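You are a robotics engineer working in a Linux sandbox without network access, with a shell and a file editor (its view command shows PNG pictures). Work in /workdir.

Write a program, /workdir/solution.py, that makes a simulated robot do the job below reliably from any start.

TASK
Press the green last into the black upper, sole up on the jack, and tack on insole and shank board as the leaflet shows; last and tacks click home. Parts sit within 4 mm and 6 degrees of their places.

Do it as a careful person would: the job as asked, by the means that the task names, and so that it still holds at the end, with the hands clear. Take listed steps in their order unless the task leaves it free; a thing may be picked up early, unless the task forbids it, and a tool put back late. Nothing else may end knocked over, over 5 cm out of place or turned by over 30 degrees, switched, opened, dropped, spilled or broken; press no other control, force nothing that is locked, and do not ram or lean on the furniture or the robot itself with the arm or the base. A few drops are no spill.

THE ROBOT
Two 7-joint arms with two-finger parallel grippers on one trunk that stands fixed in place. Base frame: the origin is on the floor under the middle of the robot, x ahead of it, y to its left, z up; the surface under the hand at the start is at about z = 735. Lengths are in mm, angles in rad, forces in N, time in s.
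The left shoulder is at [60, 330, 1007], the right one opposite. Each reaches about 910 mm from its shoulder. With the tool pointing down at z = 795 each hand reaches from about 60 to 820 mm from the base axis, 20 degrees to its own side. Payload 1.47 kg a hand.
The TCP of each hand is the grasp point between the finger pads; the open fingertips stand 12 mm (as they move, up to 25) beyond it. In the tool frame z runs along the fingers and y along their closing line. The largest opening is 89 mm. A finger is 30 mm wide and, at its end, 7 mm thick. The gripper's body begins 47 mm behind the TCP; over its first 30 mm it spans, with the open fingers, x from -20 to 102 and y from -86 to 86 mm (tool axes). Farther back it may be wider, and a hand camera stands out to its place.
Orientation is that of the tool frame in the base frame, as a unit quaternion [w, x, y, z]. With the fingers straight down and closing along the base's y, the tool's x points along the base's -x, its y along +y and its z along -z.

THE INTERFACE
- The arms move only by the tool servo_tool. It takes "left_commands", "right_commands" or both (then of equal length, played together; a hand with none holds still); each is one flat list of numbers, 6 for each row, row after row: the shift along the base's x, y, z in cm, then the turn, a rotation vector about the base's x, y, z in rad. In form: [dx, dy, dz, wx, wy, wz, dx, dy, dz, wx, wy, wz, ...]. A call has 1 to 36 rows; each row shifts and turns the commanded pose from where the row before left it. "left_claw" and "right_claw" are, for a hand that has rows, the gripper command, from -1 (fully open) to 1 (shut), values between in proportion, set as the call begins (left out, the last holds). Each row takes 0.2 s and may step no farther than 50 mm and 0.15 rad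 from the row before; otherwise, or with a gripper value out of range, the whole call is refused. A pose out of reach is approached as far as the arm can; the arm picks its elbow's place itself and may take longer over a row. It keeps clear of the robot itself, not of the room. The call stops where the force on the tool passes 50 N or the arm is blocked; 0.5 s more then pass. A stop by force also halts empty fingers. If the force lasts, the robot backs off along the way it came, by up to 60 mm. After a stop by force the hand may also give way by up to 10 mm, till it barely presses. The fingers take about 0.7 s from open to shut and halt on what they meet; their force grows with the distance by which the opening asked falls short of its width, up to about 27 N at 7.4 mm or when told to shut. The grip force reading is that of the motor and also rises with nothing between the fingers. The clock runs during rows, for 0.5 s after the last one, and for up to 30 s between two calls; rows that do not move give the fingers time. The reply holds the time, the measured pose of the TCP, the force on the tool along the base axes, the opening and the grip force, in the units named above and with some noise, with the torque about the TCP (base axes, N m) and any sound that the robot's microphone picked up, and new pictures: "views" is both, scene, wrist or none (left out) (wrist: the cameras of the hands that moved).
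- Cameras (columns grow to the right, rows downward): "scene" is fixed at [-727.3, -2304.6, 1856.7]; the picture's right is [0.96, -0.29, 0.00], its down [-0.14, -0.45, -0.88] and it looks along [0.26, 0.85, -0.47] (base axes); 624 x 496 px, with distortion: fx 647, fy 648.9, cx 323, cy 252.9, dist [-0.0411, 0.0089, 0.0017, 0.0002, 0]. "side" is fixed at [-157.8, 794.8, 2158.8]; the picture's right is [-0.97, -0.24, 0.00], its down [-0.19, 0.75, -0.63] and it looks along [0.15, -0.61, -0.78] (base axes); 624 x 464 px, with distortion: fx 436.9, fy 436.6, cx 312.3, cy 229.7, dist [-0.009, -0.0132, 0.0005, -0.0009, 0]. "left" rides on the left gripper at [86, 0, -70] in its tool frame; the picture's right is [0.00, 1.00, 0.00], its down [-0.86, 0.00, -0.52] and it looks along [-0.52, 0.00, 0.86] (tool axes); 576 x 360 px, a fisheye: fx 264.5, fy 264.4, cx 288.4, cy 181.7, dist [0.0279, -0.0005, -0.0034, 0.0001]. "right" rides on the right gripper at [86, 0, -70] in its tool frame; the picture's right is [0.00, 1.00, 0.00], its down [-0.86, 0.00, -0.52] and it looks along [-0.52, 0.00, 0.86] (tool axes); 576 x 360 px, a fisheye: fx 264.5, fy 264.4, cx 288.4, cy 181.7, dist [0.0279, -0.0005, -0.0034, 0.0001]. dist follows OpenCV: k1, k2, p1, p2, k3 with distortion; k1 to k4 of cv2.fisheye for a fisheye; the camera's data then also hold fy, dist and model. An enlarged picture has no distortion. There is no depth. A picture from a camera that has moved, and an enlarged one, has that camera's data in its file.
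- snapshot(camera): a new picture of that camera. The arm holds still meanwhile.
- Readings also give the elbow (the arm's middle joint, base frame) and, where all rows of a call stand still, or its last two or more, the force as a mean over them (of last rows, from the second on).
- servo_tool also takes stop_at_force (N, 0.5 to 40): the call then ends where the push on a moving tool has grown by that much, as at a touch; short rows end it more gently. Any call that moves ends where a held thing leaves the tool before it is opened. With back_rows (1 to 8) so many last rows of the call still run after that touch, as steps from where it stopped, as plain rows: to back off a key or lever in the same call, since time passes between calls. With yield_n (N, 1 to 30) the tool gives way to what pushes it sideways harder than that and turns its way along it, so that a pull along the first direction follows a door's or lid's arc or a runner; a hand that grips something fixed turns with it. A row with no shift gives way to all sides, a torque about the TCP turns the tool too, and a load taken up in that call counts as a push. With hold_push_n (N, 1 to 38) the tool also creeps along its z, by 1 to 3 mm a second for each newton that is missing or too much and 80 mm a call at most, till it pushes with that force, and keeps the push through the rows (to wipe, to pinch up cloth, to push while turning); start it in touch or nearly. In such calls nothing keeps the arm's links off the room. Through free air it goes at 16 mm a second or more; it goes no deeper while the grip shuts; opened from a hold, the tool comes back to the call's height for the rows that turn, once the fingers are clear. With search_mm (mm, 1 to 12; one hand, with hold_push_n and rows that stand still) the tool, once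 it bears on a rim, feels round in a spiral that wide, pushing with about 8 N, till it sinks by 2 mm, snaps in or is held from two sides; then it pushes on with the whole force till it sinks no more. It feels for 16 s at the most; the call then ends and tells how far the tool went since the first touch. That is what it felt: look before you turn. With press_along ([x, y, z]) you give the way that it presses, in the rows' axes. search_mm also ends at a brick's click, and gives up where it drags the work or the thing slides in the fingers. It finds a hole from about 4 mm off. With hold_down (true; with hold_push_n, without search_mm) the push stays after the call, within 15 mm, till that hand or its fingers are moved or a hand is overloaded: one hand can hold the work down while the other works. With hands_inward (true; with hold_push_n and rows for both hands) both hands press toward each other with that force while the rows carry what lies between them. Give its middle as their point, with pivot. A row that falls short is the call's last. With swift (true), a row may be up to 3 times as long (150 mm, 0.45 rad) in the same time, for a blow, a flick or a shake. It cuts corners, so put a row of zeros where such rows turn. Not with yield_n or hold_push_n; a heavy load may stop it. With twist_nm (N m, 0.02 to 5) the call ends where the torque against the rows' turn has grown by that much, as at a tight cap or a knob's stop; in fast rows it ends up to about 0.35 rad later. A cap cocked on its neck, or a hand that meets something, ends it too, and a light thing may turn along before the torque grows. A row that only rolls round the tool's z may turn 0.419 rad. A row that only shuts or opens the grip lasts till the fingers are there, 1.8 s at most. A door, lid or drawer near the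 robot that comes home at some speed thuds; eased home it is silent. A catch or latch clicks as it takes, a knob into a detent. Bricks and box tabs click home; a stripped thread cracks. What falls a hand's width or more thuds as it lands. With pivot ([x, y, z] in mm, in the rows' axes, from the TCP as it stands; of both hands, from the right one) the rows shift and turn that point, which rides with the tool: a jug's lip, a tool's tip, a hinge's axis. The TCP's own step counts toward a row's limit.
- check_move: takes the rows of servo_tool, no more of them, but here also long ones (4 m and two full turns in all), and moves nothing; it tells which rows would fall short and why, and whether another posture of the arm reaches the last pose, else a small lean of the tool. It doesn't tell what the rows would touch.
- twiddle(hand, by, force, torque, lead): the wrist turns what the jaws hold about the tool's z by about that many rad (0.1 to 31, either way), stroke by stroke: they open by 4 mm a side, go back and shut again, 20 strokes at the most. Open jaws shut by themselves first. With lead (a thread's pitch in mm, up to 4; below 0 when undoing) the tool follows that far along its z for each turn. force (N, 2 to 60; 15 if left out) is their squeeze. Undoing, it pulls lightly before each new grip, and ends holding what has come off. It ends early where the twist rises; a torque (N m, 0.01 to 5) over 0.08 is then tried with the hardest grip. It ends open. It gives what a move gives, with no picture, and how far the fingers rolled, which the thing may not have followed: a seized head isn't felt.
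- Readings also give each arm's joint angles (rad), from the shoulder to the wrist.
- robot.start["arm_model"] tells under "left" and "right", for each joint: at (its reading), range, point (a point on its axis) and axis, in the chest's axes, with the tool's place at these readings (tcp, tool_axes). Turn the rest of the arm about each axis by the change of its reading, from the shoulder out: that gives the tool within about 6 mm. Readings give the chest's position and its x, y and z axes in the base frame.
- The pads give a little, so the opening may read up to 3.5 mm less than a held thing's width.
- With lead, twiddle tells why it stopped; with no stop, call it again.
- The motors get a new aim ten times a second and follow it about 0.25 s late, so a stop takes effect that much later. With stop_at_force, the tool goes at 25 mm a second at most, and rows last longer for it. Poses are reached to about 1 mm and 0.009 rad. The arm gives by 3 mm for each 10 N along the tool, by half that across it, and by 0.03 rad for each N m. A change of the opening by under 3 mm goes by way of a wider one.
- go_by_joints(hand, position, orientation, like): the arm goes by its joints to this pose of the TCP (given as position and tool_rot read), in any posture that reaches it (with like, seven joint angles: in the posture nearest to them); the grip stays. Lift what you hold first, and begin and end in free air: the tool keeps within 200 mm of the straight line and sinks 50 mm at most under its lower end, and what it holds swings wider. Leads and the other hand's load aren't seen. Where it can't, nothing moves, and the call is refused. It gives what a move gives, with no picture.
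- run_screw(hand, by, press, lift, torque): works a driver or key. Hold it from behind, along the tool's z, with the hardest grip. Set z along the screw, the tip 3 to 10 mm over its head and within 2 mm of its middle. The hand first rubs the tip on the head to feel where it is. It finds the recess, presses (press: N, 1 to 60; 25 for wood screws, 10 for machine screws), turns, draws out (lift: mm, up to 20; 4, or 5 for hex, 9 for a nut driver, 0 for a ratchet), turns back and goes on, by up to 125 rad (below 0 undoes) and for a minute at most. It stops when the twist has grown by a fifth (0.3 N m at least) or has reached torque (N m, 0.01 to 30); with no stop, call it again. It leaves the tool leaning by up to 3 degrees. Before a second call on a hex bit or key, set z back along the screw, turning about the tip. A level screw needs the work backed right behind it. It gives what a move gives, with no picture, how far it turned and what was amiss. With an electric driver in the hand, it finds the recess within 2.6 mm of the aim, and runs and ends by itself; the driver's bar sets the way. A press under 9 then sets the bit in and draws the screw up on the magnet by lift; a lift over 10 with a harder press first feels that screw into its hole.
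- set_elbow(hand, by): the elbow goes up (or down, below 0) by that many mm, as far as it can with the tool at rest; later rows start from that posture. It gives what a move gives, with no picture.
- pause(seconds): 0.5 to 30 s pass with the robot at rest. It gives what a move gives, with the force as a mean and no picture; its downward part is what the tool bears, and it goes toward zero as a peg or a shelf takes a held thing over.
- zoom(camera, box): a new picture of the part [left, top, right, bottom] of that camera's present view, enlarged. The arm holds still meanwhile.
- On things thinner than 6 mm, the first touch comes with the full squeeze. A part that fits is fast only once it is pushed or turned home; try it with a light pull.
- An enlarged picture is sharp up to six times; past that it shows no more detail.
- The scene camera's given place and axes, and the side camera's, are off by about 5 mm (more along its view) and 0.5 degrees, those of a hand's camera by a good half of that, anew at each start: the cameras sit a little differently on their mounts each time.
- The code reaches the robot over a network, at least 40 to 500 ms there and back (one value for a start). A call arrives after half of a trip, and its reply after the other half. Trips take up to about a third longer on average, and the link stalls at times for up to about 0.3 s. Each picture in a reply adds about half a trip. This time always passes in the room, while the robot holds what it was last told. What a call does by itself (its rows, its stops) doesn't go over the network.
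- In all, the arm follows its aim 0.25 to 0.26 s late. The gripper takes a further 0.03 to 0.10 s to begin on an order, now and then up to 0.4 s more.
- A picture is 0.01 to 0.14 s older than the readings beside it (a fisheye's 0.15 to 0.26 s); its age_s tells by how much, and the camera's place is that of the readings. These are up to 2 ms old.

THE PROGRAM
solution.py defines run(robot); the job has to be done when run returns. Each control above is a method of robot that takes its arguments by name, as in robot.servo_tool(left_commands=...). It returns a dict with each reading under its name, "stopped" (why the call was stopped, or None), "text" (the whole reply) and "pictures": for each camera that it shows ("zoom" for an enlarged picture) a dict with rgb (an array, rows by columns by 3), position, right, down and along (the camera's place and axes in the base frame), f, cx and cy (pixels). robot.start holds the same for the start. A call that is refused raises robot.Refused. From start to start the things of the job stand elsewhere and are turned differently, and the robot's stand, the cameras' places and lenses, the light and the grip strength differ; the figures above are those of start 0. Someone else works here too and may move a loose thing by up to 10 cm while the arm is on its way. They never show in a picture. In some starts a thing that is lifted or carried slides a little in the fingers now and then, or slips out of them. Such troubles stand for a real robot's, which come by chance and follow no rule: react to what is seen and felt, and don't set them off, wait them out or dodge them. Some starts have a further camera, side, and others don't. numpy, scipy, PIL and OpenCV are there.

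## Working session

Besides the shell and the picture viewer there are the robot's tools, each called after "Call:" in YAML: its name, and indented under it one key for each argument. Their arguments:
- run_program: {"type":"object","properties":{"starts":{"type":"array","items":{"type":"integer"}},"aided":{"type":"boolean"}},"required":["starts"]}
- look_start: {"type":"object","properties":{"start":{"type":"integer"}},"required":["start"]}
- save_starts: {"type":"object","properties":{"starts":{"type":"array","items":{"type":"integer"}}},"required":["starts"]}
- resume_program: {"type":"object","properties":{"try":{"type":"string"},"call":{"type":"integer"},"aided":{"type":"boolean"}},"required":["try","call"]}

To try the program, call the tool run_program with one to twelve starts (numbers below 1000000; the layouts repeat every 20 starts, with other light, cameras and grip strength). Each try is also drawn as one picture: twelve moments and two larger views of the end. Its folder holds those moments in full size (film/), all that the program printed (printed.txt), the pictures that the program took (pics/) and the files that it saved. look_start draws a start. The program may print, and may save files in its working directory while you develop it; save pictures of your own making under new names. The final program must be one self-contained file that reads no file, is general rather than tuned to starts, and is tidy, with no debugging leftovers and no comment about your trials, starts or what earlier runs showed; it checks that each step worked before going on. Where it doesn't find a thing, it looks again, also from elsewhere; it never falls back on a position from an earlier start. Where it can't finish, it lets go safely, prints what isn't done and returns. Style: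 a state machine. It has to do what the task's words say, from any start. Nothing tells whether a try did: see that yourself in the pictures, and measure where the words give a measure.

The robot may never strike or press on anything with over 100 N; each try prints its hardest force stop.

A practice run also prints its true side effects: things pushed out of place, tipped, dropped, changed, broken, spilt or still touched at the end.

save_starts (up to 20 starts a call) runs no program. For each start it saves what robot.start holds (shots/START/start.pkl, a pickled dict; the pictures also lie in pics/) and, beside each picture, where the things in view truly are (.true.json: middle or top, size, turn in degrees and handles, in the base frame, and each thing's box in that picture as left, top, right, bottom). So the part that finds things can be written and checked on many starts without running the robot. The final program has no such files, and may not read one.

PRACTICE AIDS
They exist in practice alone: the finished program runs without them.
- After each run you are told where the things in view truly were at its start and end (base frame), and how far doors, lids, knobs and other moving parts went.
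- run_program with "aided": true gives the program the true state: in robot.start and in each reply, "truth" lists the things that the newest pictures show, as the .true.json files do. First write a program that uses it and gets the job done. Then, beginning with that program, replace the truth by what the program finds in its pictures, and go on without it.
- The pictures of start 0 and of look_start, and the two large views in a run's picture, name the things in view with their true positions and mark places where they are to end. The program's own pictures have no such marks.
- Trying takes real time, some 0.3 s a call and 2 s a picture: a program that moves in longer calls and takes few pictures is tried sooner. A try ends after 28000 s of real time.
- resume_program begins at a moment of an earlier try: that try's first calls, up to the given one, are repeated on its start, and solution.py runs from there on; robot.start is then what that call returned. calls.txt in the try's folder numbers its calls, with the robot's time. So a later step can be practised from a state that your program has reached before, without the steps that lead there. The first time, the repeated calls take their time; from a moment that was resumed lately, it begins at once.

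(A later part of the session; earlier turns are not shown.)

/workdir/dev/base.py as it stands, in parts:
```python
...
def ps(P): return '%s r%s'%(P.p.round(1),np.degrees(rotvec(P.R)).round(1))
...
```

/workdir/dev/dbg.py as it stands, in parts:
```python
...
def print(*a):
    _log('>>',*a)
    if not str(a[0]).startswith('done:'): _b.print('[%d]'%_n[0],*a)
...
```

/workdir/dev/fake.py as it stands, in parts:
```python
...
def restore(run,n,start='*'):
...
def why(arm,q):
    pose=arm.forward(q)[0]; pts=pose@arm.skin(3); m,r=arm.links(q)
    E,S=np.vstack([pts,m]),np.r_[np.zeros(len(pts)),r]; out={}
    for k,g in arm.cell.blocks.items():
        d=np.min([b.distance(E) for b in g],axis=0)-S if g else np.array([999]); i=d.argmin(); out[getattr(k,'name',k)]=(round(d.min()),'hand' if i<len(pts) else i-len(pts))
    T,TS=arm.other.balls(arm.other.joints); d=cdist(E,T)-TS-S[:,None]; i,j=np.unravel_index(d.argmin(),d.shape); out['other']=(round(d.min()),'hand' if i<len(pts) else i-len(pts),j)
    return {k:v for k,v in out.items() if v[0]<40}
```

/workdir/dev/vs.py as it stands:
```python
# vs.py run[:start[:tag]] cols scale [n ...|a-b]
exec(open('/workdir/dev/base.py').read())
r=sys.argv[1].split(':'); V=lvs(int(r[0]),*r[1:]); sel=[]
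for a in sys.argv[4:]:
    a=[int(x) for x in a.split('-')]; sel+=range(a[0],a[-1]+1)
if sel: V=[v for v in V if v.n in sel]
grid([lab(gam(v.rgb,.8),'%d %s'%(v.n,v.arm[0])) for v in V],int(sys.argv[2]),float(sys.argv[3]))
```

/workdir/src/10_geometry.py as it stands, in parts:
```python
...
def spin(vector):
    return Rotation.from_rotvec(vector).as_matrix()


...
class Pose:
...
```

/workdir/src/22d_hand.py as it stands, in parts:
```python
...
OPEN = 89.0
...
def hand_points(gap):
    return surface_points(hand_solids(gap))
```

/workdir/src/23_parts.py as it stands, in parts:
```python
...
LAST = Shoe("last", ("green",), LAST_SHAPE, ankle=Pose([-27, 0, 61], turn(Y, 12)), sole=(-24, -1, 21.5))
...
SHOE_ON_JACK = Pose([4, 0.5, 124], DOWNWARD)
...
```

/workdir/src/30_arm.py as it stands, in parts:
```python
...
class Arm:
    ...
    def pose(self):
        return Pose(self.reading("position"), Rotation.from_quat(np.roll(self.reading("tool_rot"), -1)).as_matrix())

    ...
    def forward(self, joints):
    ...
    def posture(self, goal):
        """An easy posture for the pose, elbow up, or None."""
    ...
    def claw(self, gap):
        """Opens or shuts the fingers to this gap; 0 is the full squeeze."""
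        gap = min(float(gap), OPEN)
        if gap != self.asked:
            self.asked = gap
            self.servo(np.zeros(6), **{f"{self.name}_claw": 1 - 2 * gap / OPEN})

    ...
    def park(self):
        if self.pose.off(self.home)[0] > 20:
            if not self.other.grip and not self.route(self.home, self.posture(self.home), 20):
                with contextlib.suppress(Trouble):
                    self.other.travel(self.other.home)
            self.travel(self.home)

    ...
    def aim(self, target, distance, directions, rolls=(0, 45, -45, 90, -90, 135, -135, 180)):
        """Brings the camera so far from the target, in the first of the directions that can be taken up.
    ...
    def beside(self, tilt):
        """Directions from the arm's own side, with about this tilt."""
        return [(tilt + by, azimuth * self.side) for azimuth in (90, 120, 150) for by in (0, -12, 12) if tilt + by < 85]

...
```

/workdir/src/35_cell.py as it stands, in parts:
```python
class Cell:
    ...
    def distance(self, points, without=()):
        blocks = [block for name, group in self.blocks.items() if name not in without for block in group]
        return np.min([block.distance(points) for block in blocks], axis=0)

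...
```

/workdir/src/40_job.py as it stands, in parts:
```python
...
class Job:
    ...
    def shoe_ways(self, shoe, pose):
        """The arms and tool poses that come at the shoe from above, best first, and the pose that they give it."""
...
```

Call:
run_program:
  starts: [8,28,48,0,20,40,2,7,9,18]
  aided: true

```text
start 8: the program ran to its end; ended at 494 s after 267 calls; force stops 0; side effects: none; picture: runs/046_start8/film.png
truly, at the start (base frame, mm): moulded upper middle [355.0, 344.0, 773.0], turned 1.0 degrees; punched insole middle [417.0, 56.0, 750.0], turned 1.0 degrees; shank board middle [364.0, -35.0, 750.0], turned 1.0 degrees; tack-holed last middle [389.0, 461.0, 777.0], turned -2.0 degrees; insole tack middle [245.0, -25.0, 741.0], turned 165.0 degrees; insole tack middle [407.0, -104.0, 757.0], turned 92.0 degrees; insole tack middle [594.0, -104.0, 741.0], turned -119.0 degrees; tack block middle [407.0, -104.0, 746.0], turned -88.0 degrees; insole rest middle [417.0, 22.0, 742.0], turned -89.0 degrees; cork filler middle [435.0, -188.0, 751.0], turned 0.0 degrees; steel shank strip middle [310.0, -188.0, 750.0], turned 0.0 degrees; lasting leaflet middle [676.0, 151.0, 868.0], turned -87.0 degrees; ribbed heel tip middle [348.0, -275.0, 753.0], turned -90.0 degrees; tan lift middle [424.0, -275.0, 752.0], turned 0.0 degrees; chestnut lift middle [270.0, -275.0, 752.0], turned 0.0 degrees; dark lift middle [502.0, -275.0, 752.0], turned 0.0 degrees
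truly, at the end (base frame, mm): moulded upper middle [406.0, 343.0, 769.0], turned -10.0 degrees; punched insole middle [417.0, 56.0, 750.0], turned 1.0 degrees; shank board middle [364.0, -35.0, 750.0], turned 1.0 degrees; tack-holed last middle [393.0, 481.0, 777.0], turned -6.0 degrees; insole tack middle [245.0, -25.0, 741.0], turned 165.0 degrees; insole tack middle [407.0, -104.0, 757.0], turned 92.0 degrees; insole tack middle [594.0, -104.0, 741.0], turned -119.0 degrees; left-foot leather outsole middle [385.0, -380.0, 751.0], turned 0.0 degrees; ribbed heel tip middle [348.0, -275.0, 753.0], turned -90.0 degrees; tan lift middle [424.0, -275.0, 752.0], turned 0.0 degrees; soling parts board middle [385.0, -290.0, 742.0], turned -90.0 degrees; chestnut lift middle [270.0, -275.0, 752.0], turned 0.0 degrees; dark lift middle [502.0, -275.0, 752.0], turned 0.0 degrees; steel shank strip middle [310.0, -188.0, 750.0], turned 0.0 degrees; cork filler middle [435.0, -188.0, 751.0], turned 0.0 degrees; star nut middle [575.0, -395.0, 744.0], turned 90.0 degrees
[97] PICK_SHOE: practice topple 1
[143] offer upper [ 50. 140. 230.] roll 40
[188] SEAT_SHOE: the upper met something 9 mm over its seat
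[203] SEAT_SHOE: servo_tool was refused: row 1 steps farther than a row can; nothing moved
[221] SEAT_SHOE: servo_tool was refused: row 1 steps farther than a row can; nothing moved
[238] SEAT_SHOE: servo_tool was refused: row 1 steps farther than a row can; nothing moved
[253] SEAT_SHOE: servo_tool was refused: row 1 steps farther than a row can; nothing moved
[253] not done: upper, last, insole, shank board, waist tack, heel tack, toe tack

start 28: the program ran to its end; ended at 556 s after 301 calls; force stops 0; side effects: none; picture: runs/046_start28/film.png
truly, at the start (base frame, mm): moulded upper middle [355.0, 344.0, 773.0], turned 1.0 degrees; punched insole middle [417.0, 56.0, 750.0], turned 1.0 degrees; shank board middle [364.0, -35.0, 750.0], turned 1.0 degrees; tack-holed last middle [389.0, 461.0, 777.0], turned -2.0 degrees; insole tack middle [245.0, -25.0, 741.0], turned 165.0 degrees; insole tack middle [407.0, -104.0, 757.0], turned 92.0 degrees; insole tack middle [594.0, -104.0, 741.0], turned -119.0 degrees; lasting leaflet middle [676.0, 151.0, 868.0], turned -87.0 degrees; tack block middle [407.0, -104.0, 746.0], turned -88.0 degrees; insole rest middle [417.0, 22.0, 742.0], turned -89.0 degrees; cork filler middle [435.0, -188.0, 751.0], turned 0.0 degrees; steel shank strip middle [310.0, -188.0, 750.0], turned 0.0 degrees; ribbed heel tip middle [348.0, -275.0, 753.0], turned -90.0 degrees; tan lift middle [424.0, -275.0, 752.0], turned 0.0 degrees; chestnut lift middle [270.0, -275.0, 752.0], turned 0.0 degrees; dark lift middle [502.0, -275.0, 752.0], turned 0.0 degrees
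truly, at the end (base frame, mm): moulded upper middle [409.0, 206.0, 820.0], turned 1.0 degrees; punched insole middle [417.0, 56.0, 750.0], turned 1.0 degrees; shank board middle [364.0, -35.0, 750.0], turned 1.0 degrees; tack-holed last middle [409.0, 206.0, 817.0], turned 1.0 degrees; insole tack middle [245.0, -25.0, 741.0], turned 165.0 degrees; insole tack middle [407.0, -104.0, 757.0], turned 92.0 degrees; insole tack middle [594.0, -104.0, 741.0], turned -119.0 degrees; insole rest middle [417.0, 22.0, 742.0], turned -89.0 degrees; lasting leaflet middle [676.0, 151.0, 868.0], turned -87.0 degrees; tack block middle [407.0, -104.0, 746.0], turned -88.0 degrees
[96] PICK_SHOE: practice topple 1
[142] offer upper [ 50. 140. 230.] roll 40
[202] PICK_SHOE: practice topple -1
[257] offer last [  0. 140. 230.] roll 90

start 48: the program ran to its end; ended at 668 s after 320 calls; force stops 1, the hardest at 50 N; side effects: none; picture: runs/046_start48/film.png
truly, at the start (base frame, mm): moulded upper middle [355.0, 344.0, 773.0], turned 1.0 degrees; punched insole middle [417.0, 56.0, 750.0], turned 1.0 degrees; shank board middle [364.0, -35.0, 750.0], turned 1.0 degrees; tack-holed last middle [389.0, 461.0, 777.0], turned -2.0 degrees; insole tack middle [245.0, -25.0, 741.0], turned 164.0 degrees; insole tack middle [407.0, -104.0, 757.0], turned 92.0 degrees; insole tack middle [594.0, -104.0, 741.0], turned -120.0 degrees; tack block middle [407.0, -104.0, 746.0], turned -88.0 degrees; cork filler middle [435.0, -188.0, 751.0], turned 0.0 degrees; steel shank strip middle [310.0, -188.0, 750.0], turned 0.0 degrees; ribbed heel tip middle [348.0, -275.0, 753.0], turned -90.0 degrees; tan lift middle [424.0, -275.0, 752.0], turned 0.0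 degrees; insole rest middle [417.0, 21.0, 742.0], turned -89.0 degrees; chestnut lift middle [270.0, -275.0, 752.0], turned 0.0 degrees; soling parts board middle [385.0, -290.0, 742.0], turned -90.0 degrees; dark lift middle [502.0, -275.0, 752.0], turned 0.0 degrees
truly, at the end (base frame, mm): moulded upper middle [410.0, 206.0, 821.0], turned 1.0 degrees; punched insole middle [417.0, 56.0, 750.0], turned 1.0 degrees; shank board middle [364.0, -35.0, 750.0], turned 1.0 degrees; tack-holed last middle [410.0, 206.0, 817.0], turned 0.0 degrees; insole tack middle [245.0, -25.0, 741.0], turned 164.0 degrees; insole tack middle [407.0, -104.0, 757.0], turned 92.0 degrees; insole tack middle [594.0, -104.0, 741.0], turned -120.0 degrees; insole rest middle [417.0, 21.0, 742.0], turned -89.0 degrees; lasting leaflet middle [676.0, 151.0, 868.0], turned -87.0 degrees; tack block middle [407.0, -104.0, 746.0], turned -88.0 degrees
[97] PICK_SHOE: practice topple 1
[143] offer upper [  0. 140. 230.] roll 40
[171] CHECK_JACK: the left arm was stopped on its way (stopped (left hand): the force on the tool passed its limit at 50 N (the readings are from after the stop); the commanded pose is now the measured one)
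[222] PICK_SHOE: practice topple -1
[277] offer last [  0. 140. 230.] roll 90

start 0: the program ran to its end; ended at 585 s after 308 calls; force stops 0; side effects: none; picture: runs/046_start0/film.png
truly, at the start (base frame, mm): moulded upper middle [683.0, 230.0, 773.0], turned 2.0 degrees; punched insole middle [619.0, -32.0, 750.0], turned -1.0 degrees; shank board middle [563.0, -120.0, 750.0], turned -1.0 degrees; tack-holed last middle [660.0, 357.0, 777.0], turned 0.0 degrees; insole tack middle [499.0, 73.0, 741.0], turned 143.0 degrees; insole tack middle [505.0, -193.0, 741.0], turned -67.0 degrees; insole tack middle [748.0, -184.0, 741.0], turned 106.0 degrees; steel shank strip middle [560.0, -288.0, 750.0], turned 0.0 degrees; chestnut lift middle [520.0, -375.0, 752.0], turned 0.0 degrees; tack block middle [630.0, -200.0, 746.0], turned -90.0 degrees; insole rest middle [618.0, -66.0, 742.0], turned -91.0 degrees; ribbed heel tip middle [598.0, -375.0, 753.0], turned -90.0 degrees; cork filler middle [685.0, -288.0, 751.0], turned 0.0 degrees; soling parts board middle [635.0, -390.0, 742.0], turned -90.0 degrees; tan lift middle [674.0, -375.0, 752.0], turned 0.0 degrees; left-foot leather outsole middle [635.0, -479.0, 751.0], turned 0.0 degrees
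truly, at the end (base frame, mm): moulded upper middle [660.0, 106.0, 821.0], turned 0.0 degrees; punched insole middle [619.0, -32.0, 750.0], turned -1.0 degrees; shank board middle [563.0, -120.0, 750.0], turned -1.0 degrees; tack-holed last middle [660.0, 106.0, 817.0], turned 0.0 degrees; insole tack middle [479.0, 212.0, 741.0], turned 40.0 degrees; insole tack middle [505.0, -193.0, 741.0], turned -67.0 degrees; insole tack middle [748.0, -184.0, 741.0], turned 106.0 degrees; insole rest middle [618.0, -66.0, 742.0], turned -91.0 degrees; tack block middle [630.0, -200.0, 746.0], turned -90.0 degrees; cork filler middle [685.0, -288.0, 751.0], turned 0.0 degrees; steel shank strip middle [560.0, -288.0, 750.0], turned 0.0 degrees; lasting leaflet middle [936.0, 23.0, 868.0], turned -88.0 degrees; ribbed heel tip middle [598.0, -375.0, 753.0], turned -90.0 degrees; tan lift middle [674.0, -375.0, 752.0], turned 0.0 degrees; chestnut lift middle [520.0, -375.0, 752.0], turned 0.0 degrees; soling parts board middle [635.0, -390.0, 742.0], turned -90.0 degrees
[124] PICK_SHOE: practice topple 1
[213] PICK_SHOE: practice topple -1
[267] offer last [  0. 140. 230.] roll 90

start 20: the program ran to its end; ended at 663 s after 355 calls; force stops 0; side effects: none; picture: runs/046_start20/film.png
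truly, at the start (base frame, mm): moulded upper middle [683.0, 230.0, 773.0], turned 2.0 degrees; punched insole middle [619.0, -32.0, 750.0], turned -1.0 degrees; shank board middle [563.0, -120.0, 750.0], turned -1.0 degrees; tack-holed last middle [660.0, 357.0, 777.0], turned 0.0 degrees; insole tack middle [499.0, 73.0, 741.0], turned 143.0 degrees; insole tack middle [505.0, -193.0, 741.0], turned -67.0 degrees; insole tack middle [748.0, -184.0, 741.0], turned 106.0 degrees; steel shank strip middle [560.0, -288.0, 750.0], turned 0.0 degrees; chestnut lift middle [520.0, -375.0, 752.0], turned 0.0 degrees; tack block middle [630.0, -200.0, 746.0], turned -90.0 degrees; insole rest middle [618.0, -66.0, 742.0], turned -91.0 degrees; ribbed heel tip middle [598.0, -375.0, 753.0], turned -90.0 degrees; cork filler middle [685.0, -288.0, 751.0], turned 0.0 degrees; soling parts board middle [635.0, -390.0, 742.0], turned -90.0 degrees; tan lift middle [674.0, -375.0, 752.0], turned 0.0 degrees
truly, at the end (base frame, mm): moulded upper middle [660.0, 106.0, 821.0], turned 0.0 degrees; punched insole middle [619.0, -32.0, 750.0], turned -1.0 degrees; shank board middle [563.0, -120.0, 750.0], turned -1.0 degrees; tack-holed last middle [660.0, 106.0, 817.0], turned 0.0 degrees; insole tack middle [482.0, 213.0, 741.0], turned 45.0 degrees; insole tack middle [505.0, -193.0, 741.0], turned -67.0 degrees; insole tack middle [748.0, -184.0, 741.0], turned 106.0 degrees; insole rest middle [618.0, -66.0, 742.0], turned -91.0 degrees; tack block middle [630.0, -200.0, 746.0], turned -90.0 degrees; cork filler middle [685.0, -288.0, 751.0], turned 0.0 degrees; steel shank strip middle [560.0, -288.0, 750.0], turned 0.0 degrees; lasting leaflet middle [936.0, 23.0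, 868.0], turned -88.0 degrees; ribbed heel tip middle [598.0, -375.0, 753.0], turned -90.0 degrees; tan lift middle [674.0, -375.0, 752.0], turned 0.0 degrees; chestnut lift middle [520.0, -375.0, 752.0], turned 0.0 degrees; soling parts board middle [635.0, -390.0, 742.0], turned -90.0 degrees
[123] PICK_SHOE: practice topple 1
[170] PICK_SHOE: the upper is not where it was seen
[262] PICK_SHOE: practice topple -1
[316] offer last [  0. 140. 230.] roll 90

start 40: the program ran to its end; ended at 899 s after 474 calls; force stops 0; side effects: wl tack1 is still touched; picture: runs/046_start40/film.png
truly, at the start (base frame, mm): moulded upper middle [683.0, 230.0, 773.0], turned 2.0 degrees; punched insole middle [619.0, -32.0, 750.0], turned -1.0 degrees; shank board middle [563.0, -120.0, 750.0], turned -1.0 degrees; tack-holed last middle [660.0, 356.0, 777.0], turned 0.0 degrees; insole tack middle [499.0, 72.0, 741.0], turned 143.0 degrees; insole tack middle [505.0, -194.0, 741.0], turned -68.0 degrees; insole tack middle [748.0, -184.0, 741.0], turned 106.0 degrees; steel shank strip middle [560.0, -288.0, 750.0], turned 0.0 degrees; insole rest middle [618.0, -67.0, 742.0], turned -91.0 degrees; tack block middle [630.0, -200.0, 746.0], turned -90.0 degrees; chestnut lift middle [520.0, -375.0, 752.0], turned 0.0 degrees; ribbed heel tip middle [598.0, -375.0, 753.0], turned -90.0 degrees; cork filler middle [685.0, -288.0, 751.0], turned 0.0 degrees; soling parts board middle [635.0, -390.0, 742.0], turned -90.0 degrees; tan lift middle [674.0, -375.0, 752.0], turned 0.0 degrees
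truly, at the end (base frame, mm): moulded upper middle [661.0, 106.0, 820.0], turned 1.0 degrees; punched insole middle [619.0, -32.0, 750.0], turned -1.0 degrees; shank board middle [563.0, -120.0, 750.0], turned -1.0 degrees; tack-holed last middle [657.0, 203.0, 777.0], turned 1.0 degrees; insole tack middle [-11.0, -118.0, 146.0], turned 94.0 degrees; insole tack middle [505.0, -194.0, 741.0], turned -68.0 degrees; insole tack middle [748.0, -184.0, 741.0], turned 106.0 degrees; chestnut lift middle [520.0, -375.0, 752.0], turned 0.0 degrees; steel shank strip middle [560.0, -288.0, 750.0], turned 0.0 degrees; ribbed heel tip middle [598.0, -375.0, 753.0], turned -90.0 degrees; soling parts board middle [635.0, -390.0, 742.0], turned -90.0 degrees; left-foot leather outsole middle [635.0, -480.0, 751.0], turned 0.0 degrees; tan lift middle [674.0, -375.0, 752.0], turned 0.0 degrees
[93] MOVE_TACK: the left arm was stopped on its way (stopped in row 7 (left hand): the held thing left the tool; the commanded pose is now the measured one)
[140] PICK_SHOE: practice topple 1
[219] PICK_SHOE: the last has been moved
[278] PICK_SHOE: practice topple -1
[332] offer last [  0. 140. 230.] roll 90
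[334] TURN_SHOE: the left arm was stopped on its way (stopped in row 13 (left hand): the held thing left the tool; the commanded pose is now the measured one)
[381] PICK_SHOE: the fingers cannot get at the last
[427] PICK_SHOE: the fingers cannot get at the last
[473] PICK_SHOE: the fingers cannot get at the last
[473] not done: last, insole, shank board, waist tack, heel tack, toe tack

start 2: the program ran to its end; ended at 535 s after 303 calls; force stops 0; side effects: none; picture: runs/046_start2/film.png
truly, at the start (base frame, mm): moulded upper middle [373.0, 288.0, 773.0], turned 1.0 degrees; punched insole middle [400.0, 20.0, 750.0], turned 0.0 degrees; shank board middle [345.0, -70.0, 750.0], turned 0.0 degrees; tack-holed last middle [454.0, 409.0, 777.0], turned 2.0 degrees; insole tack middle [282.0, -153.0, 741.0], turned 97.0 degrees; insole tack middle [369.0, -120.0, 741.0], turned 126.0 degrees; insole tack middle [530.0, -155.0, 741.0], turned 175.0 degrees; tack block middle [380.0, -150.0, 746.0], turned -90.0 degrees; cork filler middle [435.0, -238.0, 751.0], turned 0.0 degrees; steel shank strip middle [310.0, -238.0, 750.0], turned 0.0 degrees; insole rest middle [400.0, -15.0, 742.0], turned -90.0 degrees; tan lift middle [424.0, -325.0, 752.0], turned 0.0 degrees; dark lift middle [502.0, -325.0, 752.0], turned 0.0 degrees; ribbed heel tip middle [348.0, -325.0, 753.0], turned -90.0 degrees; soling parts board middle [385.0, -340.0, 742.0], turned -90.0 degrees; chestnut lift middle [270.0, -325.0, 752.0], turned 0.0 degrees
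truly, at the end (base frame, mm): moulded upper middle [410.0, 156.0, 821.0], turned 0.0 degrees; punched insole middle [400.0, 20.0, 750.0], turned 0.0 degrees; shank board middle [345.0, -70.0, 750.0], turned 0.0 degrees; tack-holed last middle [410.0, 156.0, 817.0], turned 1.0 degrees; insole tack middle [282.0, -153.0, 741.0], turned 97.0 degrees; insole tack middle [369.0, -120.0, 741.0], turned 126.0 degrees; insole tack middle [530.0, -155.0, 741.0], turned 175.0 degrees; insole rest middle [400.0, -15.0, 742.0], turned -90.0 degrees; lasting leaflet middle [699.0, 88.0, 868.0], turned -90.0 degrees; tack block middle [380.0, -150.0, 746.0], turned -90.0 degrees
[88] offer upper [ -0. 140. 230.] roll 90
[148] PICK_SHOE: practice topple 1
[204] PICK_SHOE: the left arm did not get where it should (stopped in row 7 (left hand): the held thing left the tool; the commanded pose is now the measured one)
[262] offer last [  0. 140. 230.] roll 90

start 7: the program ran to its end; ended at 499 s after 291 calls; force stops 0; side effects: none; picture: runs/046_start7/film.png
truly, at the start (base frame, mm): moulded upper middle [477.0, 331.0, 773.0], turned 2.0 degrees; punched insole middle [488.0, 71.0, 750.0], turned 0.0 degrees; shank board middle [433.0, -18.0, 750.0], turned 0.0 degrees; tack-holed last middle [423.0, 459.0, 777.0], turned 3.0 degrees; insole tack middle [335.0, -92.0, 741.0], turned -134.0 degrees; insole tack middle [425.0, -130.0, 741.0], turned -76.0 degrees; insole tack middle [607.0, -112.0, 741.0], turned -146.0 degrees; cork filler middle [485.0, -188.0, 751.0], turned 0.0 degrees; tack block middle [430.0, -100.0, 746.0], turned -90.0 degrees; steel shank strip middle [360.0, -188.0, 750.0], turned 0.0 degrees; ribbed heel tip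 middle [398.0, -275.0, 753.0], turned -90.0 degrees; tan lift middle [474.0, -275.0, 752.0], turned 0.0 degrees; insole rest middle [488.0, 37.0, 742.0], turned -90.0 degrees; soling parts board middle [435.0, -290.0, 742.0], turned -90.0 degrees; dark lift middle [552.0, -275.0, 752.0], turned 0.0 degrees; chestnut lift middle [320.0, -275.0, 752.0], turned 0.0 degrees
truly, at the end (base frame, mm): moulded upper middle [459.0, 206.0, 820.0], turned 1.0 degrees; punched insole middle [488.0, 71.0, 750.0], turned 0.0 degrees; shank board middle [433.0, -18.0, 750.0], turned 0.0 degrees; tack-holed last middle [459.0, 206.0, 817.0], turned 1.0 degrees; insole tack middle [335.0, -92.0, 741.0], turned -134.0 degrees; insole tack middle [425.0, -130.0, 741.0], turned -76.0 degrees; insole tack middle [607.0, -112.0, 741.0], turned -146.0 degrees; insole rest middle [488.0, 37.0, 742.0], turned -90.0 degrees; lasting leaflet middle [771.0, 241.0, 868.0], turned -88.0 degrees; tack block middle [430.0, -100.0, 746.0], turned -90.0 degrees
[94] PICK_SHOE: practice topple 1
[140] offer upper [ -0.  80. 230.] roll 40
[195] PICK_SHOE: practice topple -1
[250] offer last [  0. 140. 230.] roll 90

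start 9: the program ran to its end; ended at 406 s after 241 calls; force stops 0; side effects: none; picture: runs/046_start9/film.png
truly, at the start (base frame, mm): moulded upper middle [419.0, 286.0, 773.0], turned 5.0 degrees; punched insole middle [444.0, 27.0, 750.0], turned 1.0 degrees; shank board middle [390.0, -63.0, 750.0], turned 1.0 degrees; tack-holed last middle [439.0, 411.0, 777.0], turned -2.0 degrees; insole tack middle [341.0, -136.0, 741.0], turned 151.0 degrees; insole tack middle [412.0, -158.0, 757.0], turned 86.0 degrees; insole tack middle [612.0, -143.0, 741.0], turned -141.0 degrees; tack block middle [412.0, -158.0, 746.0], turned -94.0 degrees; cork filler middle [485.0, -238.0, 751.0], turned 0.0 degrees; steel shank strip middle [360.0, -238.0, 750.0], turned 0.0 degrees; insole rest middle [445.0, -7.0, 742.0], turned -89.0 degrees; tan lift middle [474.0, -325.0, 752.0], turned 0.0 degrees; ribbed heel tip middle [398.0, -325.0, 753.0], turned -90.0 degrees; dark lift middle [552.0, -325.0, 752.0], turned 0.0 degrees; soling parts board middle [435.0, -340.0, 742.0], turned -90.0 degrees; chestnut lift middle [320.0, -325.0, 752.0], turned 0.0 degrees
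truly, at the end (base frame, mm): moulded upper middle [460.0, 156.0, 820.0], turned 0.0 degrees; punched insole middle [444.0, 27.0, 750.0], turned 1.0 degrees; shank board middle [390.0, -63.0, 750.0], turned 1.0 degrees; tack-holed last middle [460.0, 155.0, 817.0], turned 0.0 degrees; insole tack middle [341.0, -136.0, 741.0], turned 151.0 degrees; insole tack middle [412.0, -158.0, 757.0], turned 86.0 degrees; insole tack middle [612.0, -143.0, 741.0], turned -141.0 degrees; insole rest middle [445.0, -7.0, 742.0], turned -89.0 degrees; lasting leaflet middle [764.0, 233.0, 868.0], turned -85.0 degrees; tack block middle [412.0, -158.0, 746.0], turned -94.0 degrees
[88] offer upper [  0. 140. 230.] roll 90
[144] PICK_SHOE: practice topple 1
[200] offer last [  0. 140. 230.] roll 90

start 18: the program ran to its end; ended at 412 s after 245 calls; force stops 0; side effects: none; picture: runs/046_start18/film.png
truly, at the start (base frame, mm): moulded upper middle [554.0, 188.0, 773.0], turned -1.0 degrees; punched insole middle [558.0, -63.0, 750.0], turned 0.0 degrees; shank board middle [503.0, -153.0, 750.0], turned 0.0 degrees; tack-holed last middle [573.0, 313.0, 777.0], turned 1.0 degrees; insole tack middle [415.0, -255.0, 741.0], turned 150.0 degrees; insole tack middle [591.0, -283.0, 741.0], turned 136.0 degrees; insole tack middle [648.0, -216.0, 741.0], turned 128.0 degrees; steel shank strip middle [460.0, -338.0, 750.0], turned 0.0 degrees; tack block middle [531.0, -253.0, 746.0], turned -90.0 degrees; chestnut lift middle [420.0, -425.0, 752.0], turned 0.0 degrees; ribbed heel tip middle [498.0, -425.0, 753.0], turned -90.0 degrees; cork filler middle [585.0, -338.0, 751.0], turned 0.0 degrees; tan lift middle [574.0, -425.0, 752.0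], turned 0.0 degrees; soling parts board middle [535.0, -440.0, 742.0], turned -90.0 degrees; insole rest middle [558.0, -98.0, 742.0], turned -90.0 degrees; dark lift middle [652.0, -425.0, 752.0], turned 0.0 degrees
truly, at the end (base frame, mm): moulded upper middle [559.0, 55.0, 820.0], turned 0.0 degrees; punched insole middle [558.0, -63.0, 750.0], turned 0.0 degrees; shank board middle [503.0, -153.0, 750.0], turned 0.0 degrees; tack-holed last middle [559.0, 55.0, 817.0], turned 0.0 degrees; insole tack middle [415.0, -255.0, 741.0], turned 150.0 degrees; insole tack middle [591.0, -283.0, 741.0], turned 136.0 degrees; insole tack middle [648.0, -216.0, 741.0], turned 128.0 degrees; insole rest middle [558.0, -98.0, 742.0], turned -90.0 degrees; lasting leaflet middle [871.0, 54.0, 868.0], turned -91.0 degrees; tack block middle [531.0, -253.0, 746.0], turned -90.0 degrees
[90] offer upper [  0. 140. 230.] roll 90
[148] PICK_SHOE: practice topple 1
[203] offer last [  0. 140. 230.] roll 90
```

```bash
cd /workdir; sed -n '/^143 t/,/^205 t/p' runs/046_start8/log.txt | cut -c1-170 | head -60; echo ....48; sed -n '/^143 t/,/^222 t/p' runs/046_start48/log.txt | cut -c1-200 | head -30; sed -n 160,176p runs/046_start48/calls.txt; echo ....40;  sed -n '/PICK_TACK/,/^140 t/p' runs/046_start40/log.txt | cut -c1-200 | head -20; sed -n '/^332 t/,/^381 t/p' runs/046_start40/log.txt | cut -c1-200 | head -30
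```

```text
143 t273 TURN_SHOE upper
>> offer upper [ 50. 140. 230.] roll 40
   [144] carried in 1 calls [-0.0, -0.2, 0.1, 2.5, -0.3, 0.8, -0.0] room 47
   [146] carried in 2 calls [-0.4, -0.1, -0.2, 2.2, 0.7, 1.5, 2.4] room 105
   [152] fit_shape 0.20 mid [453.  346.2 959.3] [453.3 323.1 987.9] r[   2.6   57.7 -167.7]
   [152] fit_shape 0.30 mid [451.6 343.3 972.6] [451.4 315.2 996.3] r[   9.    70.7 -155.5]
   [152] fit_shape 0.89 mid [464.2 320.2 982. ] [ 457.7  330.8 1016.6] r[  14.4  -27.5 -165.1]
   [152] fit_shape 0.28 mid [462.6 339.8 977.8] [ 465.5  311.9 1001.5] r[   3.    70.  -153.1]
   truth moulded upper [465.0, 320.0, 980.0] -167.0 22
153 t304 SEAT_SHOE upper
   [154] carried in 1 calls [0.3, -0.1, 0.4, 2.3, -0.6, 1.2, 0.8] room 93
   [162] fit_shape 0.87 mid [406.9 201.9 942.4] [406.2 202.2 979.1] r[ 0.8  0.2 -0.2]
   [162] fit_shape 0.87 mid [406.9 201.9 942.3] [406.2 202.2 979.1] r[ 0.8  0.2 -0.2]
   [164] touch [435.1 172.6 841.9]
   [177] touch [435.6 175.9 852.6]
   [187] touch [434.7 171.7 840. ]
   truth moulded upper [407.0, 205.0, 940.0] 0.0 1
>> SEAT_SHOE: the upper met something 9 mm over its seat
188 t359 RECOVER upper
191 t366 SEAT_SHOE upper
   [192] carried in 1 calls [0.3, -0.1, 0.4, 2.3, -0.6, 1.1, 0.8] room 93
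   [200] fit_shape 0.83 mid [410.  206.  942.5] [409.5 206.9 979.3] r[-0.2  0.5  0.9]
   [200] fit_shape 0.83 mid [410.  206.  942.5] [409.5 206.9 979.3] r[-0.2  0.5  0.9]
   [203] servo_tool was refused: row 1 steps farther than a row can; nothing moved
   truth moulded upper [410.0, 209.0, 940.0] 0.0 1
>> SEAT_SHOE: servo_tool was refused: row 1 steps farther than a row can; nothing moved
203 t387 RECOVER upper
206 t394 SEAT_SHOE upper
   [207] carried in 1 calls [0.3, -0.1, 0.4, 2.3, -0.6, 1.1, 0.8] room 92
   [216] fit_shape 0.76 mid [409.3 204.6 941.8] [408.4 205.2 978.6] r[ 0.1 -0.1  0.2]
   [216] fit_shape 0.76 mid [409.3 204.6 941.8] [408.4 205.2 978.6] r[ 0.1 -0.1  0.2]
   [221] servo_tool was refused: row 1 steps farther than a row can; nothing moved
   truth moulded upper [409.0, 208.0, 939.0] -1.0 1
>> SEAT_SHOE: servo_tool was refused: row 1 steps farther than a row can; nothing moved
221 t419 RECOVER upper
224 t425 SEAT_SHOE upper
   [225] carried in 1 calls [0.3, -0.1, 0.4, 2.3, -0.6, 1.1, 0.8] room 95
   [234] fit_shape 0.77 mid [408.6 205.  943.9] [407.8 205.4 980.7] r[ 0.5  0.1 -0.7]
   [234] fit_shape 0.77 mid [408.6 205.  943.9] [407.8 205.4 980.7] r[ 0.5  0.1 -0.7]
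   [238] servo_tool was refused: row 1 steps farther than a row can; nothing moved
   truth moulded upper [409.0, 209.0, 941.0] -1.0 1
>> SEAT_SHOE: servo_tool was refused: row 1 steps farther than a row can; nothing moved
238 t449 RECOVER upper
241 t455 SEAT_SHOE upper
   [242] carried in 1 calls [0.3, -0.1, 0.4, 2.3, -0.6, 1.1, 0.8] room 93
   [250] fit_shape 0.81 mid [409.2 204.8 942.7] [408.4 205.6 979.4] r[-0.  0. -0.]
   [250] fit_shape 0.81 mid [409.2 204.8 942.7] [408.4 205.6 979.4] r[-0.  0. -0.]
   [253] servo_tool was refused: row 1 steps farther than a row can; nothing moved
   truth moulded upper [409.0, 208.0, 940.0] -1.0 0
>> SEAT_SHOE: servo_tool was refused: row 1 steps farther than a row can; nothing moved
253 t474 RECOVER upper
253 t474 GIVE_UP upper
>> not done: upper, last, insole, shank board, waist tack, heel tack, toe tack
   [255] touch [436.4 312.2 787.8]
....48
143 t294 TURN_SHOE upper
>> offer upper [  0. 140. 230.] roll 40
   [144] carried in 1 calls [-0.0, -0.4, 0.1, 2.7, -0.3, 0.8, -0.0] room 46
   [145] carried in 1 calls [1.1, -1.4, -1.3, 2.4, -0.4, 1.4, -2.8] room 140
   [151] fit_shape 0.14 mid [396.4 341.5 969.5] [398.  317.8 997.6] r[  3.7 -59.  167.2]
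   [151] fit_shape 0.24 mid [400.7 320.1 954.6] [401.4 293.8 980.4] r[ 20.5 -52.5 131.3]
   [151] fit_shape 0.84 mid [410.3 295.2 958. ] [424.  296.6 992.1] r[ 28.6  10.4 158.1]
   [151] fit_shape 0.37 mid [420.3 296.4 977. ] [405.1 306.7 945.1] r[ 40.2 -13.4 148.4]
   truth moulded upper [409.0, 296.0, 956.0] 158.0 21
152 t323 SEAT_SHOE upper
   [154] carried in 2 calls [0.9, 0.6, -0.5, 1.4, -0.1, 1.9, 0.6] room 96
   [160] fit_shape 0.82 mid [404.2 211.9 942.4] [403.9 214.3 979. ] r[-2.6  0.8 -0.6]
   [160] fit_shape 0.82 mid [404.2 211.9 942.4] [403.9 214.3 979. ] r[-2.6  0.8 -0.6]
   [165] touch [466.4 163.2 839.1]
   truth moulded upper [408.0, 207.0, 943.0] -1.0 1
167 t364 CHECK_JACK upper
   [171] stopped (left hand): the force on the tool passed its limit at 50 N (the readings are from after the stop); the commande
   truth moulded upper [408.0, 207.0, 943.0] -1.0 1
>> CHECK_JACK: the left arm was stopped on its way (stopped (left hand): the force on the tool passed its limit at 50 N (the readings are from after the stop); the commanded pose is now the measured o
171 t374 RECOVER upper
171 t374 CHECK_JACK upper
   [177] fit_shape 0.78 mid [413.  203.4 823.2] [411.6 203.  860. ] r[ 1.7 -0.9 -0. ]
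>> done: upper
   truth moulded upper [414.0, 204.0, 821.0] -1.0 1
177 t382 PICK_SHOE last
   [207] fit_shape 0.12 mid [410.3 505.9 774. ] [417.1 509.  731.5] r[-11.2  -6.1 178.1]
   [207] fit_shape 0.82 mid [407.  507.9 777.9] [405.5 508.  734.8] r[ -0.3   0.  -21.2]
   [207] fit_shape 0.81 mid [407.  507.9 778. ] [405.5 507.9 734.9] r[ -0.4   0.  -21.1]
   [207] fit_shape 0.32 mid [401.4 509.4 744.1] [407.9 511.4 786.6] r[ -3.5  10.1 -19.1]
   [210] fit_shape 0.91 mid [408.7 507.6 778.1] [407.1 507.7 735. ] r[ -0.3   0.1 -20.8]
160 349.8 s zoom
161 352.0 s servo_tool
162 353.1 s servo_tool
163 354.2 s servo_tool
164 355.3 s servo_tool
165 361.0 s servo_tool
166 362.2 s servo_tool
167 364.3 s servo_tool
168 366.3 s go_by_joints
169 369.6 s go_by_joints
170 371.1 s servo_tool
171 373.7 s go_by_joints
172 376.1 s go_by_joints
173 377.5 s pause
174 377.8 s zoom
175 380.9 s go_by_joints
176 382.3 s pause
....40
78 t146 PICK_TACK clearing of the jack
   [86] touch [491.4  74.3 759.2]
   [88] take left [491.6  74.1 760.8] gap 12.6 asked 0.0
89 t166 MOVE_TACK clearing of the jack
   [93] stopped in row 7 (left hand): the held thing left the tool; the commanded pose is now the measured one heard: thud
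>> MOVE_TACK: the left arm was stopped on its way (stopped in row 7 (left hand): the held thing left the tool; the commanded pose is now the measured one)
93 t172 RECOVER clearing of the jack
94 t173 FIND_TACK clearing of the jack
>> done: clearing of the jack
116 t208 PICK_SHOE upper
   [126] fit_shape 0.88 mid [682.3 230.5 771.8] [682.  229.8 735. ] r[ 0.  -0.7  1.8]
   [126] fit_shape 0.88 mid [682.3 230.5 771.8] [682.  229.8 735. ] r[ 0.  -0.7  1.8]
   [126] fit_shape 0.87 mid [682.3 230.5 771.8] [682.  229.8 735. ] r[ 0.1 -0.7  1.8]
   [126] fit_shape 0.39 mid [660.7 219.6 761. ] [656.2 252.2 777.4] r[-12.9 147.9 -93.7]
   [129] fit_shape 0.90 mid [681.9 230.4 772. ] [681.5 229.7 735.2] r[ 0.  -0.6  1.6]
   [132] fit_shape 0.97 mid [683.4 231.9 772. ] [683.1 231.2 735.3] r[ 0.  -0.8  0.1]
   [133] take left [646.3 225.5 796.8] gap 65.0 asked 0.0
   [137] touch [645.3 295.4 837.8]
   truth moulded upper [683.0, 230.0, 773.0] 2.0 180
>> PICK_SHOE: practice topple 1
332 t627 TURN_SHOE last
>> offer last [  0. 140. 230.] roll 90
   [333] carried in 1 calls [0.1, 0.7, 0.0, 1.2, 0.0, 1.5, 0.1] room 41
   [334] stopped in row 13 (left hand): the held thing left the tool; the commanded pose is now the measured one heard: thud
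   truth tack-holed last [650.0, 255.0, 777.0] -1.0 180
>> TURN_SHOE: the left arm was stopped on its way (stopped in row 13 (left hand): the held thing left the tool; the commanded pose is now the measured one)
334 t632 RECOVER last
335 t633 CHECK_JACK last
   [342] fit_shape 0.75 mid [660.5 105.8 822.4] [659.  106.4 859.2] r[ 0.1 -1.1  1. ]
   [349] fit_holes n0 None miss None
   truth tack-holed last [657.0, 203.0, 777.0] 1.0 180
349 t656 PICK_SHOE last
   [381] fit_shape 0.78 mid [655.9 203.3 777.3] [655.2 204.  734.2] r[ 1.3 -1.   1.4]
   [381] fit_shape 0.78 mid [655.9 203.3 777.2] [655.2 204.  734.1] r[ 1.3 -1.   1.4]
   [381] fit_shape 0.77 mid [655.9 203.3 777.2] [655.2 204.1 734.1] r[ 1.5 -1.   1.3]
   [381] fit_shape 0.39 mid [650.7 193.6 776.4] [642.5 218.1 741.9] r[ -20.5   53.1 -169.5]
   truth tack-holed last [657.0, 203.0, 777.0] 1.0 180
>> PICK_SHOE: the fingers cannot get at the last
381 t714 RECOVER last
```

```bash
cd /workdir && cat > dev/t48.py <<'P'
exec(open('/workdir/dev/fake.py').read())
for n in(167,171):
    job=restore(46,n,48); a=job.left
    print(n,ps(a.pose),a.pose.R[:,2],a.pose.R[:,0],a.joints,a.gap,why(a,a.joints),'right',job.right.pose.p)
job=restore(46,167,48); job.cell.robot.verbose=True
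job.right.park(); job.left.claw(OPEN); q0=job.left.joints
goal=job.jack@SHOE_ON_JACK; job.left.aim(goal@[0,0,30],300,job.left.beside(55)); q1=job.left.joints
for q in np.linspace(q0,q1,12): print(q,job.left.forward(q)[0].p,why(job.left,q))
for n in(188,203):
    job=restore(46,n,8); a=job.left
    print(n,ps(a.pose),a.pose.R[:,2],a.joints,a.gap,why(a,a.joints))
job=restore(46,381,40); pose=Pose([655.2,204.,734.2],spin(np.radians([1.3,-1,1.4])))
for arm,tool,rolled in job.shoe_ways(LAST,pose):
    print(arm.name,tool.R[:,2],[(g,round(job.cell.distance(tool@hand_points(g),(LAST,'bench')).min(),1)) for g in(89,70,55,45)],arm.posture(tool@Pose(-70*Z)) is not None)
P
python dev/t48.py; grep -h "take left\|take right" runs/04*/log.txt | awk '{print $(NF-2)}' | sort -n | awk '{printf "%d ",$1}'; python dev/vs.py 46:48 6 0.33 130-161
```

```text
167 [498.2 117.4 883.1] r[-132.8  -12.5   32.1] [-0.45  0.62 -0.64] [ 0.89  0.31 -0.33] [ 0.83  0.93 -0.41  1.06 -0.06  2.    0.62] 41.6 {'shoe': (18, 'hand'), 'other': (-21, np.int64(8), np.int64(102))} right [ 380.9   39.4 1051.4]
171 [452.1 237.2 922.9] r[160.    2.  -52.1] [-0.58 -0.2  -0.79] [ 0.81 -0.04 -0.58] [ 0.4   0.34 -0.37  1.78  0.33  1.68 -0.03] 89.1 {} right [ 360.9 -378.8 1060.6]
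  go right [ 351.  -32. 1073.] [ 0.36 -0.78  0.24  2.8   1.88  0.71 -1.37]
  go right [ 360. -379. 1060.] [-0.08 -0.6  -0.06  2.31 -0.04  1.43 -0.12]
  go left [ 371.  366. 1002.] [-0.42 -0.63 -0.34  2.75  0.92  1.25 -0.83]
  go left [371. 366. 942.] [-0.39 -0.49 -0.38  2.81  0.99  1.17 -1.03]
[ 0.83  0.93 -0.41  1.05 -0.06  2.    0.62] [498.19 117.41 883.1 ] {}
[ 0.72  0.81 -0.41  1.21  0.04  1.92  0.47] [500.12 159.37 889.79] {'leaflets': (37, 'hand'), 'shoe': (28, 'hand')}
[ 0.61  0.68 -0.41  1.37  0.13  1.85  0.32] [495.83 196.63 897.24] {'shoe': (12, 'hand')}
[ 0.5   0.55 -0.4   1.53  0.23  1.77  0.17] [487.22 228.86 905.54] {'shoe': (29, 'hand')}
[ 0.39  0.42 -0.4   1.69  0.32  1.7   0.02] [475.85 256.37 914.55] {}
[ 0.27  0.29 -0.4   1.85  0.42  1.62 -0.13] [462.87 279.8  923.89] {}
[ 0.16  0.16 -0.39  2.01  0.51  1.55 -0.28] [448.93 299.93 932.95] {}
[ 0.05  0.03 -0.39  2.17  0.61  1.47 -0.43] [434.34 317.42 940.89] {}
[-0.06 -0.1  -0.39  2.33  0.71  1.39 -0.58] [419.16 332.71 946.75] {}
[-0.17 -0.23 -0.38  2.49  0.8   1.32 -0.73] [403.42 345.96 949.5 ] {}
[-0.28 -0.36 -0.38  2.65  0.9   1.24 -0.88] [387.19 357.15 948.13] {}
[-0.39 -0.49 -0.38  2.81  0.99  1.17 -1.03] [370.74 366.12 941.73] {}
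188 [434.5 172.3 847.7] r[-148.7    8.5  -18.8] [ 0.26  0.48 -0.84] [ 0.25  0.07  0.41  2.38 -0.76  0.96  1.08] 14.2 {'jack': (-11, 'hand'), 'other': (21, np.int64(15), np.int64(47))}
203 [436.4 172.1 908. ] r[-148.6    9.6  -19.9] [ 0.28  0.48 -0.84] [ 0.25 -0.07  0.42  2.35 -0.65  1.04  0.93] 14.3 {'other': (7, np.int64(15), np.int64(102))}
left [-0.19  0.02 -0.98] [(89, np.float64(-20.4)), (70, np.float64(-20.4)), (55, np.float64(-16.3)), (45, np.float64(-13.0))] True
left [-0.19  0.02 -0.98] [(89, np.float64(-20.4)), (70, np.float64(-20.4)), (55, np.float64(-16.3)), (45, np.float64(-13.0))] True
right [-0.19  0.02 -0.98] [(89, np.float64(-20.4)), (70, np.float64(-20.4)), (55, np.float64(-16.3)), (45, np.float64(-13.0))] False
right [-0.19  0.02 -0.98] [(89, np.float64(-20.4)), (70, np.float64(-20.4)), (55, np.float64(-16.3)), (45, np.float64(-13.0))] False
left [-0.2   0.32 -0.93] [(89, np.float64(-20.6)), (70, np.float64(-20.7)), (55, np.float64(-20.6)), (45, np.float64(-20.6))] True
left [-0.2   0.32 -0.93] [(89, np.float64(-20.6)), (70, np.float64(-20.7)), (55, np.float64(-20.6)), (45, np.float64(-20.6))] True
right [-0.2   0.32 -0.93] [(89, np.float64(-20.6)), (70, np.float64(-20.7)), (55, np.float64(-20.6)), (45, np.float64(-20.6))] False
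right [-0.2   0.32 -0.93] [(89, np.float64(-20.6)), (70, np.float64(-20.7)), (55, np.float64(-20.6)), (45, np.float64(-20.6))] False
left [-0.18 -0.29 -0.94] [(89, np.float64(-9.3)), (70, np.float64(-2.1)), (55, np.float64(4.2)), (45, np.float64(8.5))] True
left [-0.18 -0.29 -0.94] [(89, np.float64(-9.3)), (70, np.float64(-2.1)), (55, np.float64(4.2)), (45, np.float64(8.5))] False
right [-0.18 -0.29 -0.94] [(89, np.float64(-9.3)), (70, np.float64(-2.1)), (55, np.float64(4.2)), (45, np.float64(8.5))] False
right [-0.18 -0.29 -0.94] [(89, np.float64(-9.3)), (70, np.float64(-2.1)), (55, np.float64(4.2)), (45, np.float64(8.5))] False
11 11 11 11 11 11 11 12 12 12 12 12 12 12 12 12 12 12 12 12 12 12 12 12 12 12 12 13 14 16 20 22 32 32 32 32 33 43 43 43 44 44 44 44 44 44 44 44 44 44 44 44 44 44 44 44 44 48 53 53 53 53 53 53 53 53 53 53 53 53 53 53 53 53 53 53 54 54 54 54 54 54 54 54 54 54 54 54 54 54 54 54 54 54 54 54 54 54 54 54 54 54 54 54 54 55 55 55 55 55 55 55 55 56 56 56 56 56 56 56 56 56 56 56 56 56 56 56 56 56 56 56 56 56 56 56 56 56 56 56 56 56 56 56 56 56 56 57 57 58 59 59 59 59 59 59 60 60 60 60 60 60 60 60 60 60 60 60 60 60 60 60 60 61 64 64 64 64 64 64 64 64 64 64 64 64 64 64 64 64 64 64 64 64 64 64 64 64 64 64 65 65 74 74 74 74 75 76 76 76 76 76 76 76 76 76 76 76 76 76 76 76 76 76 77 77 
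```

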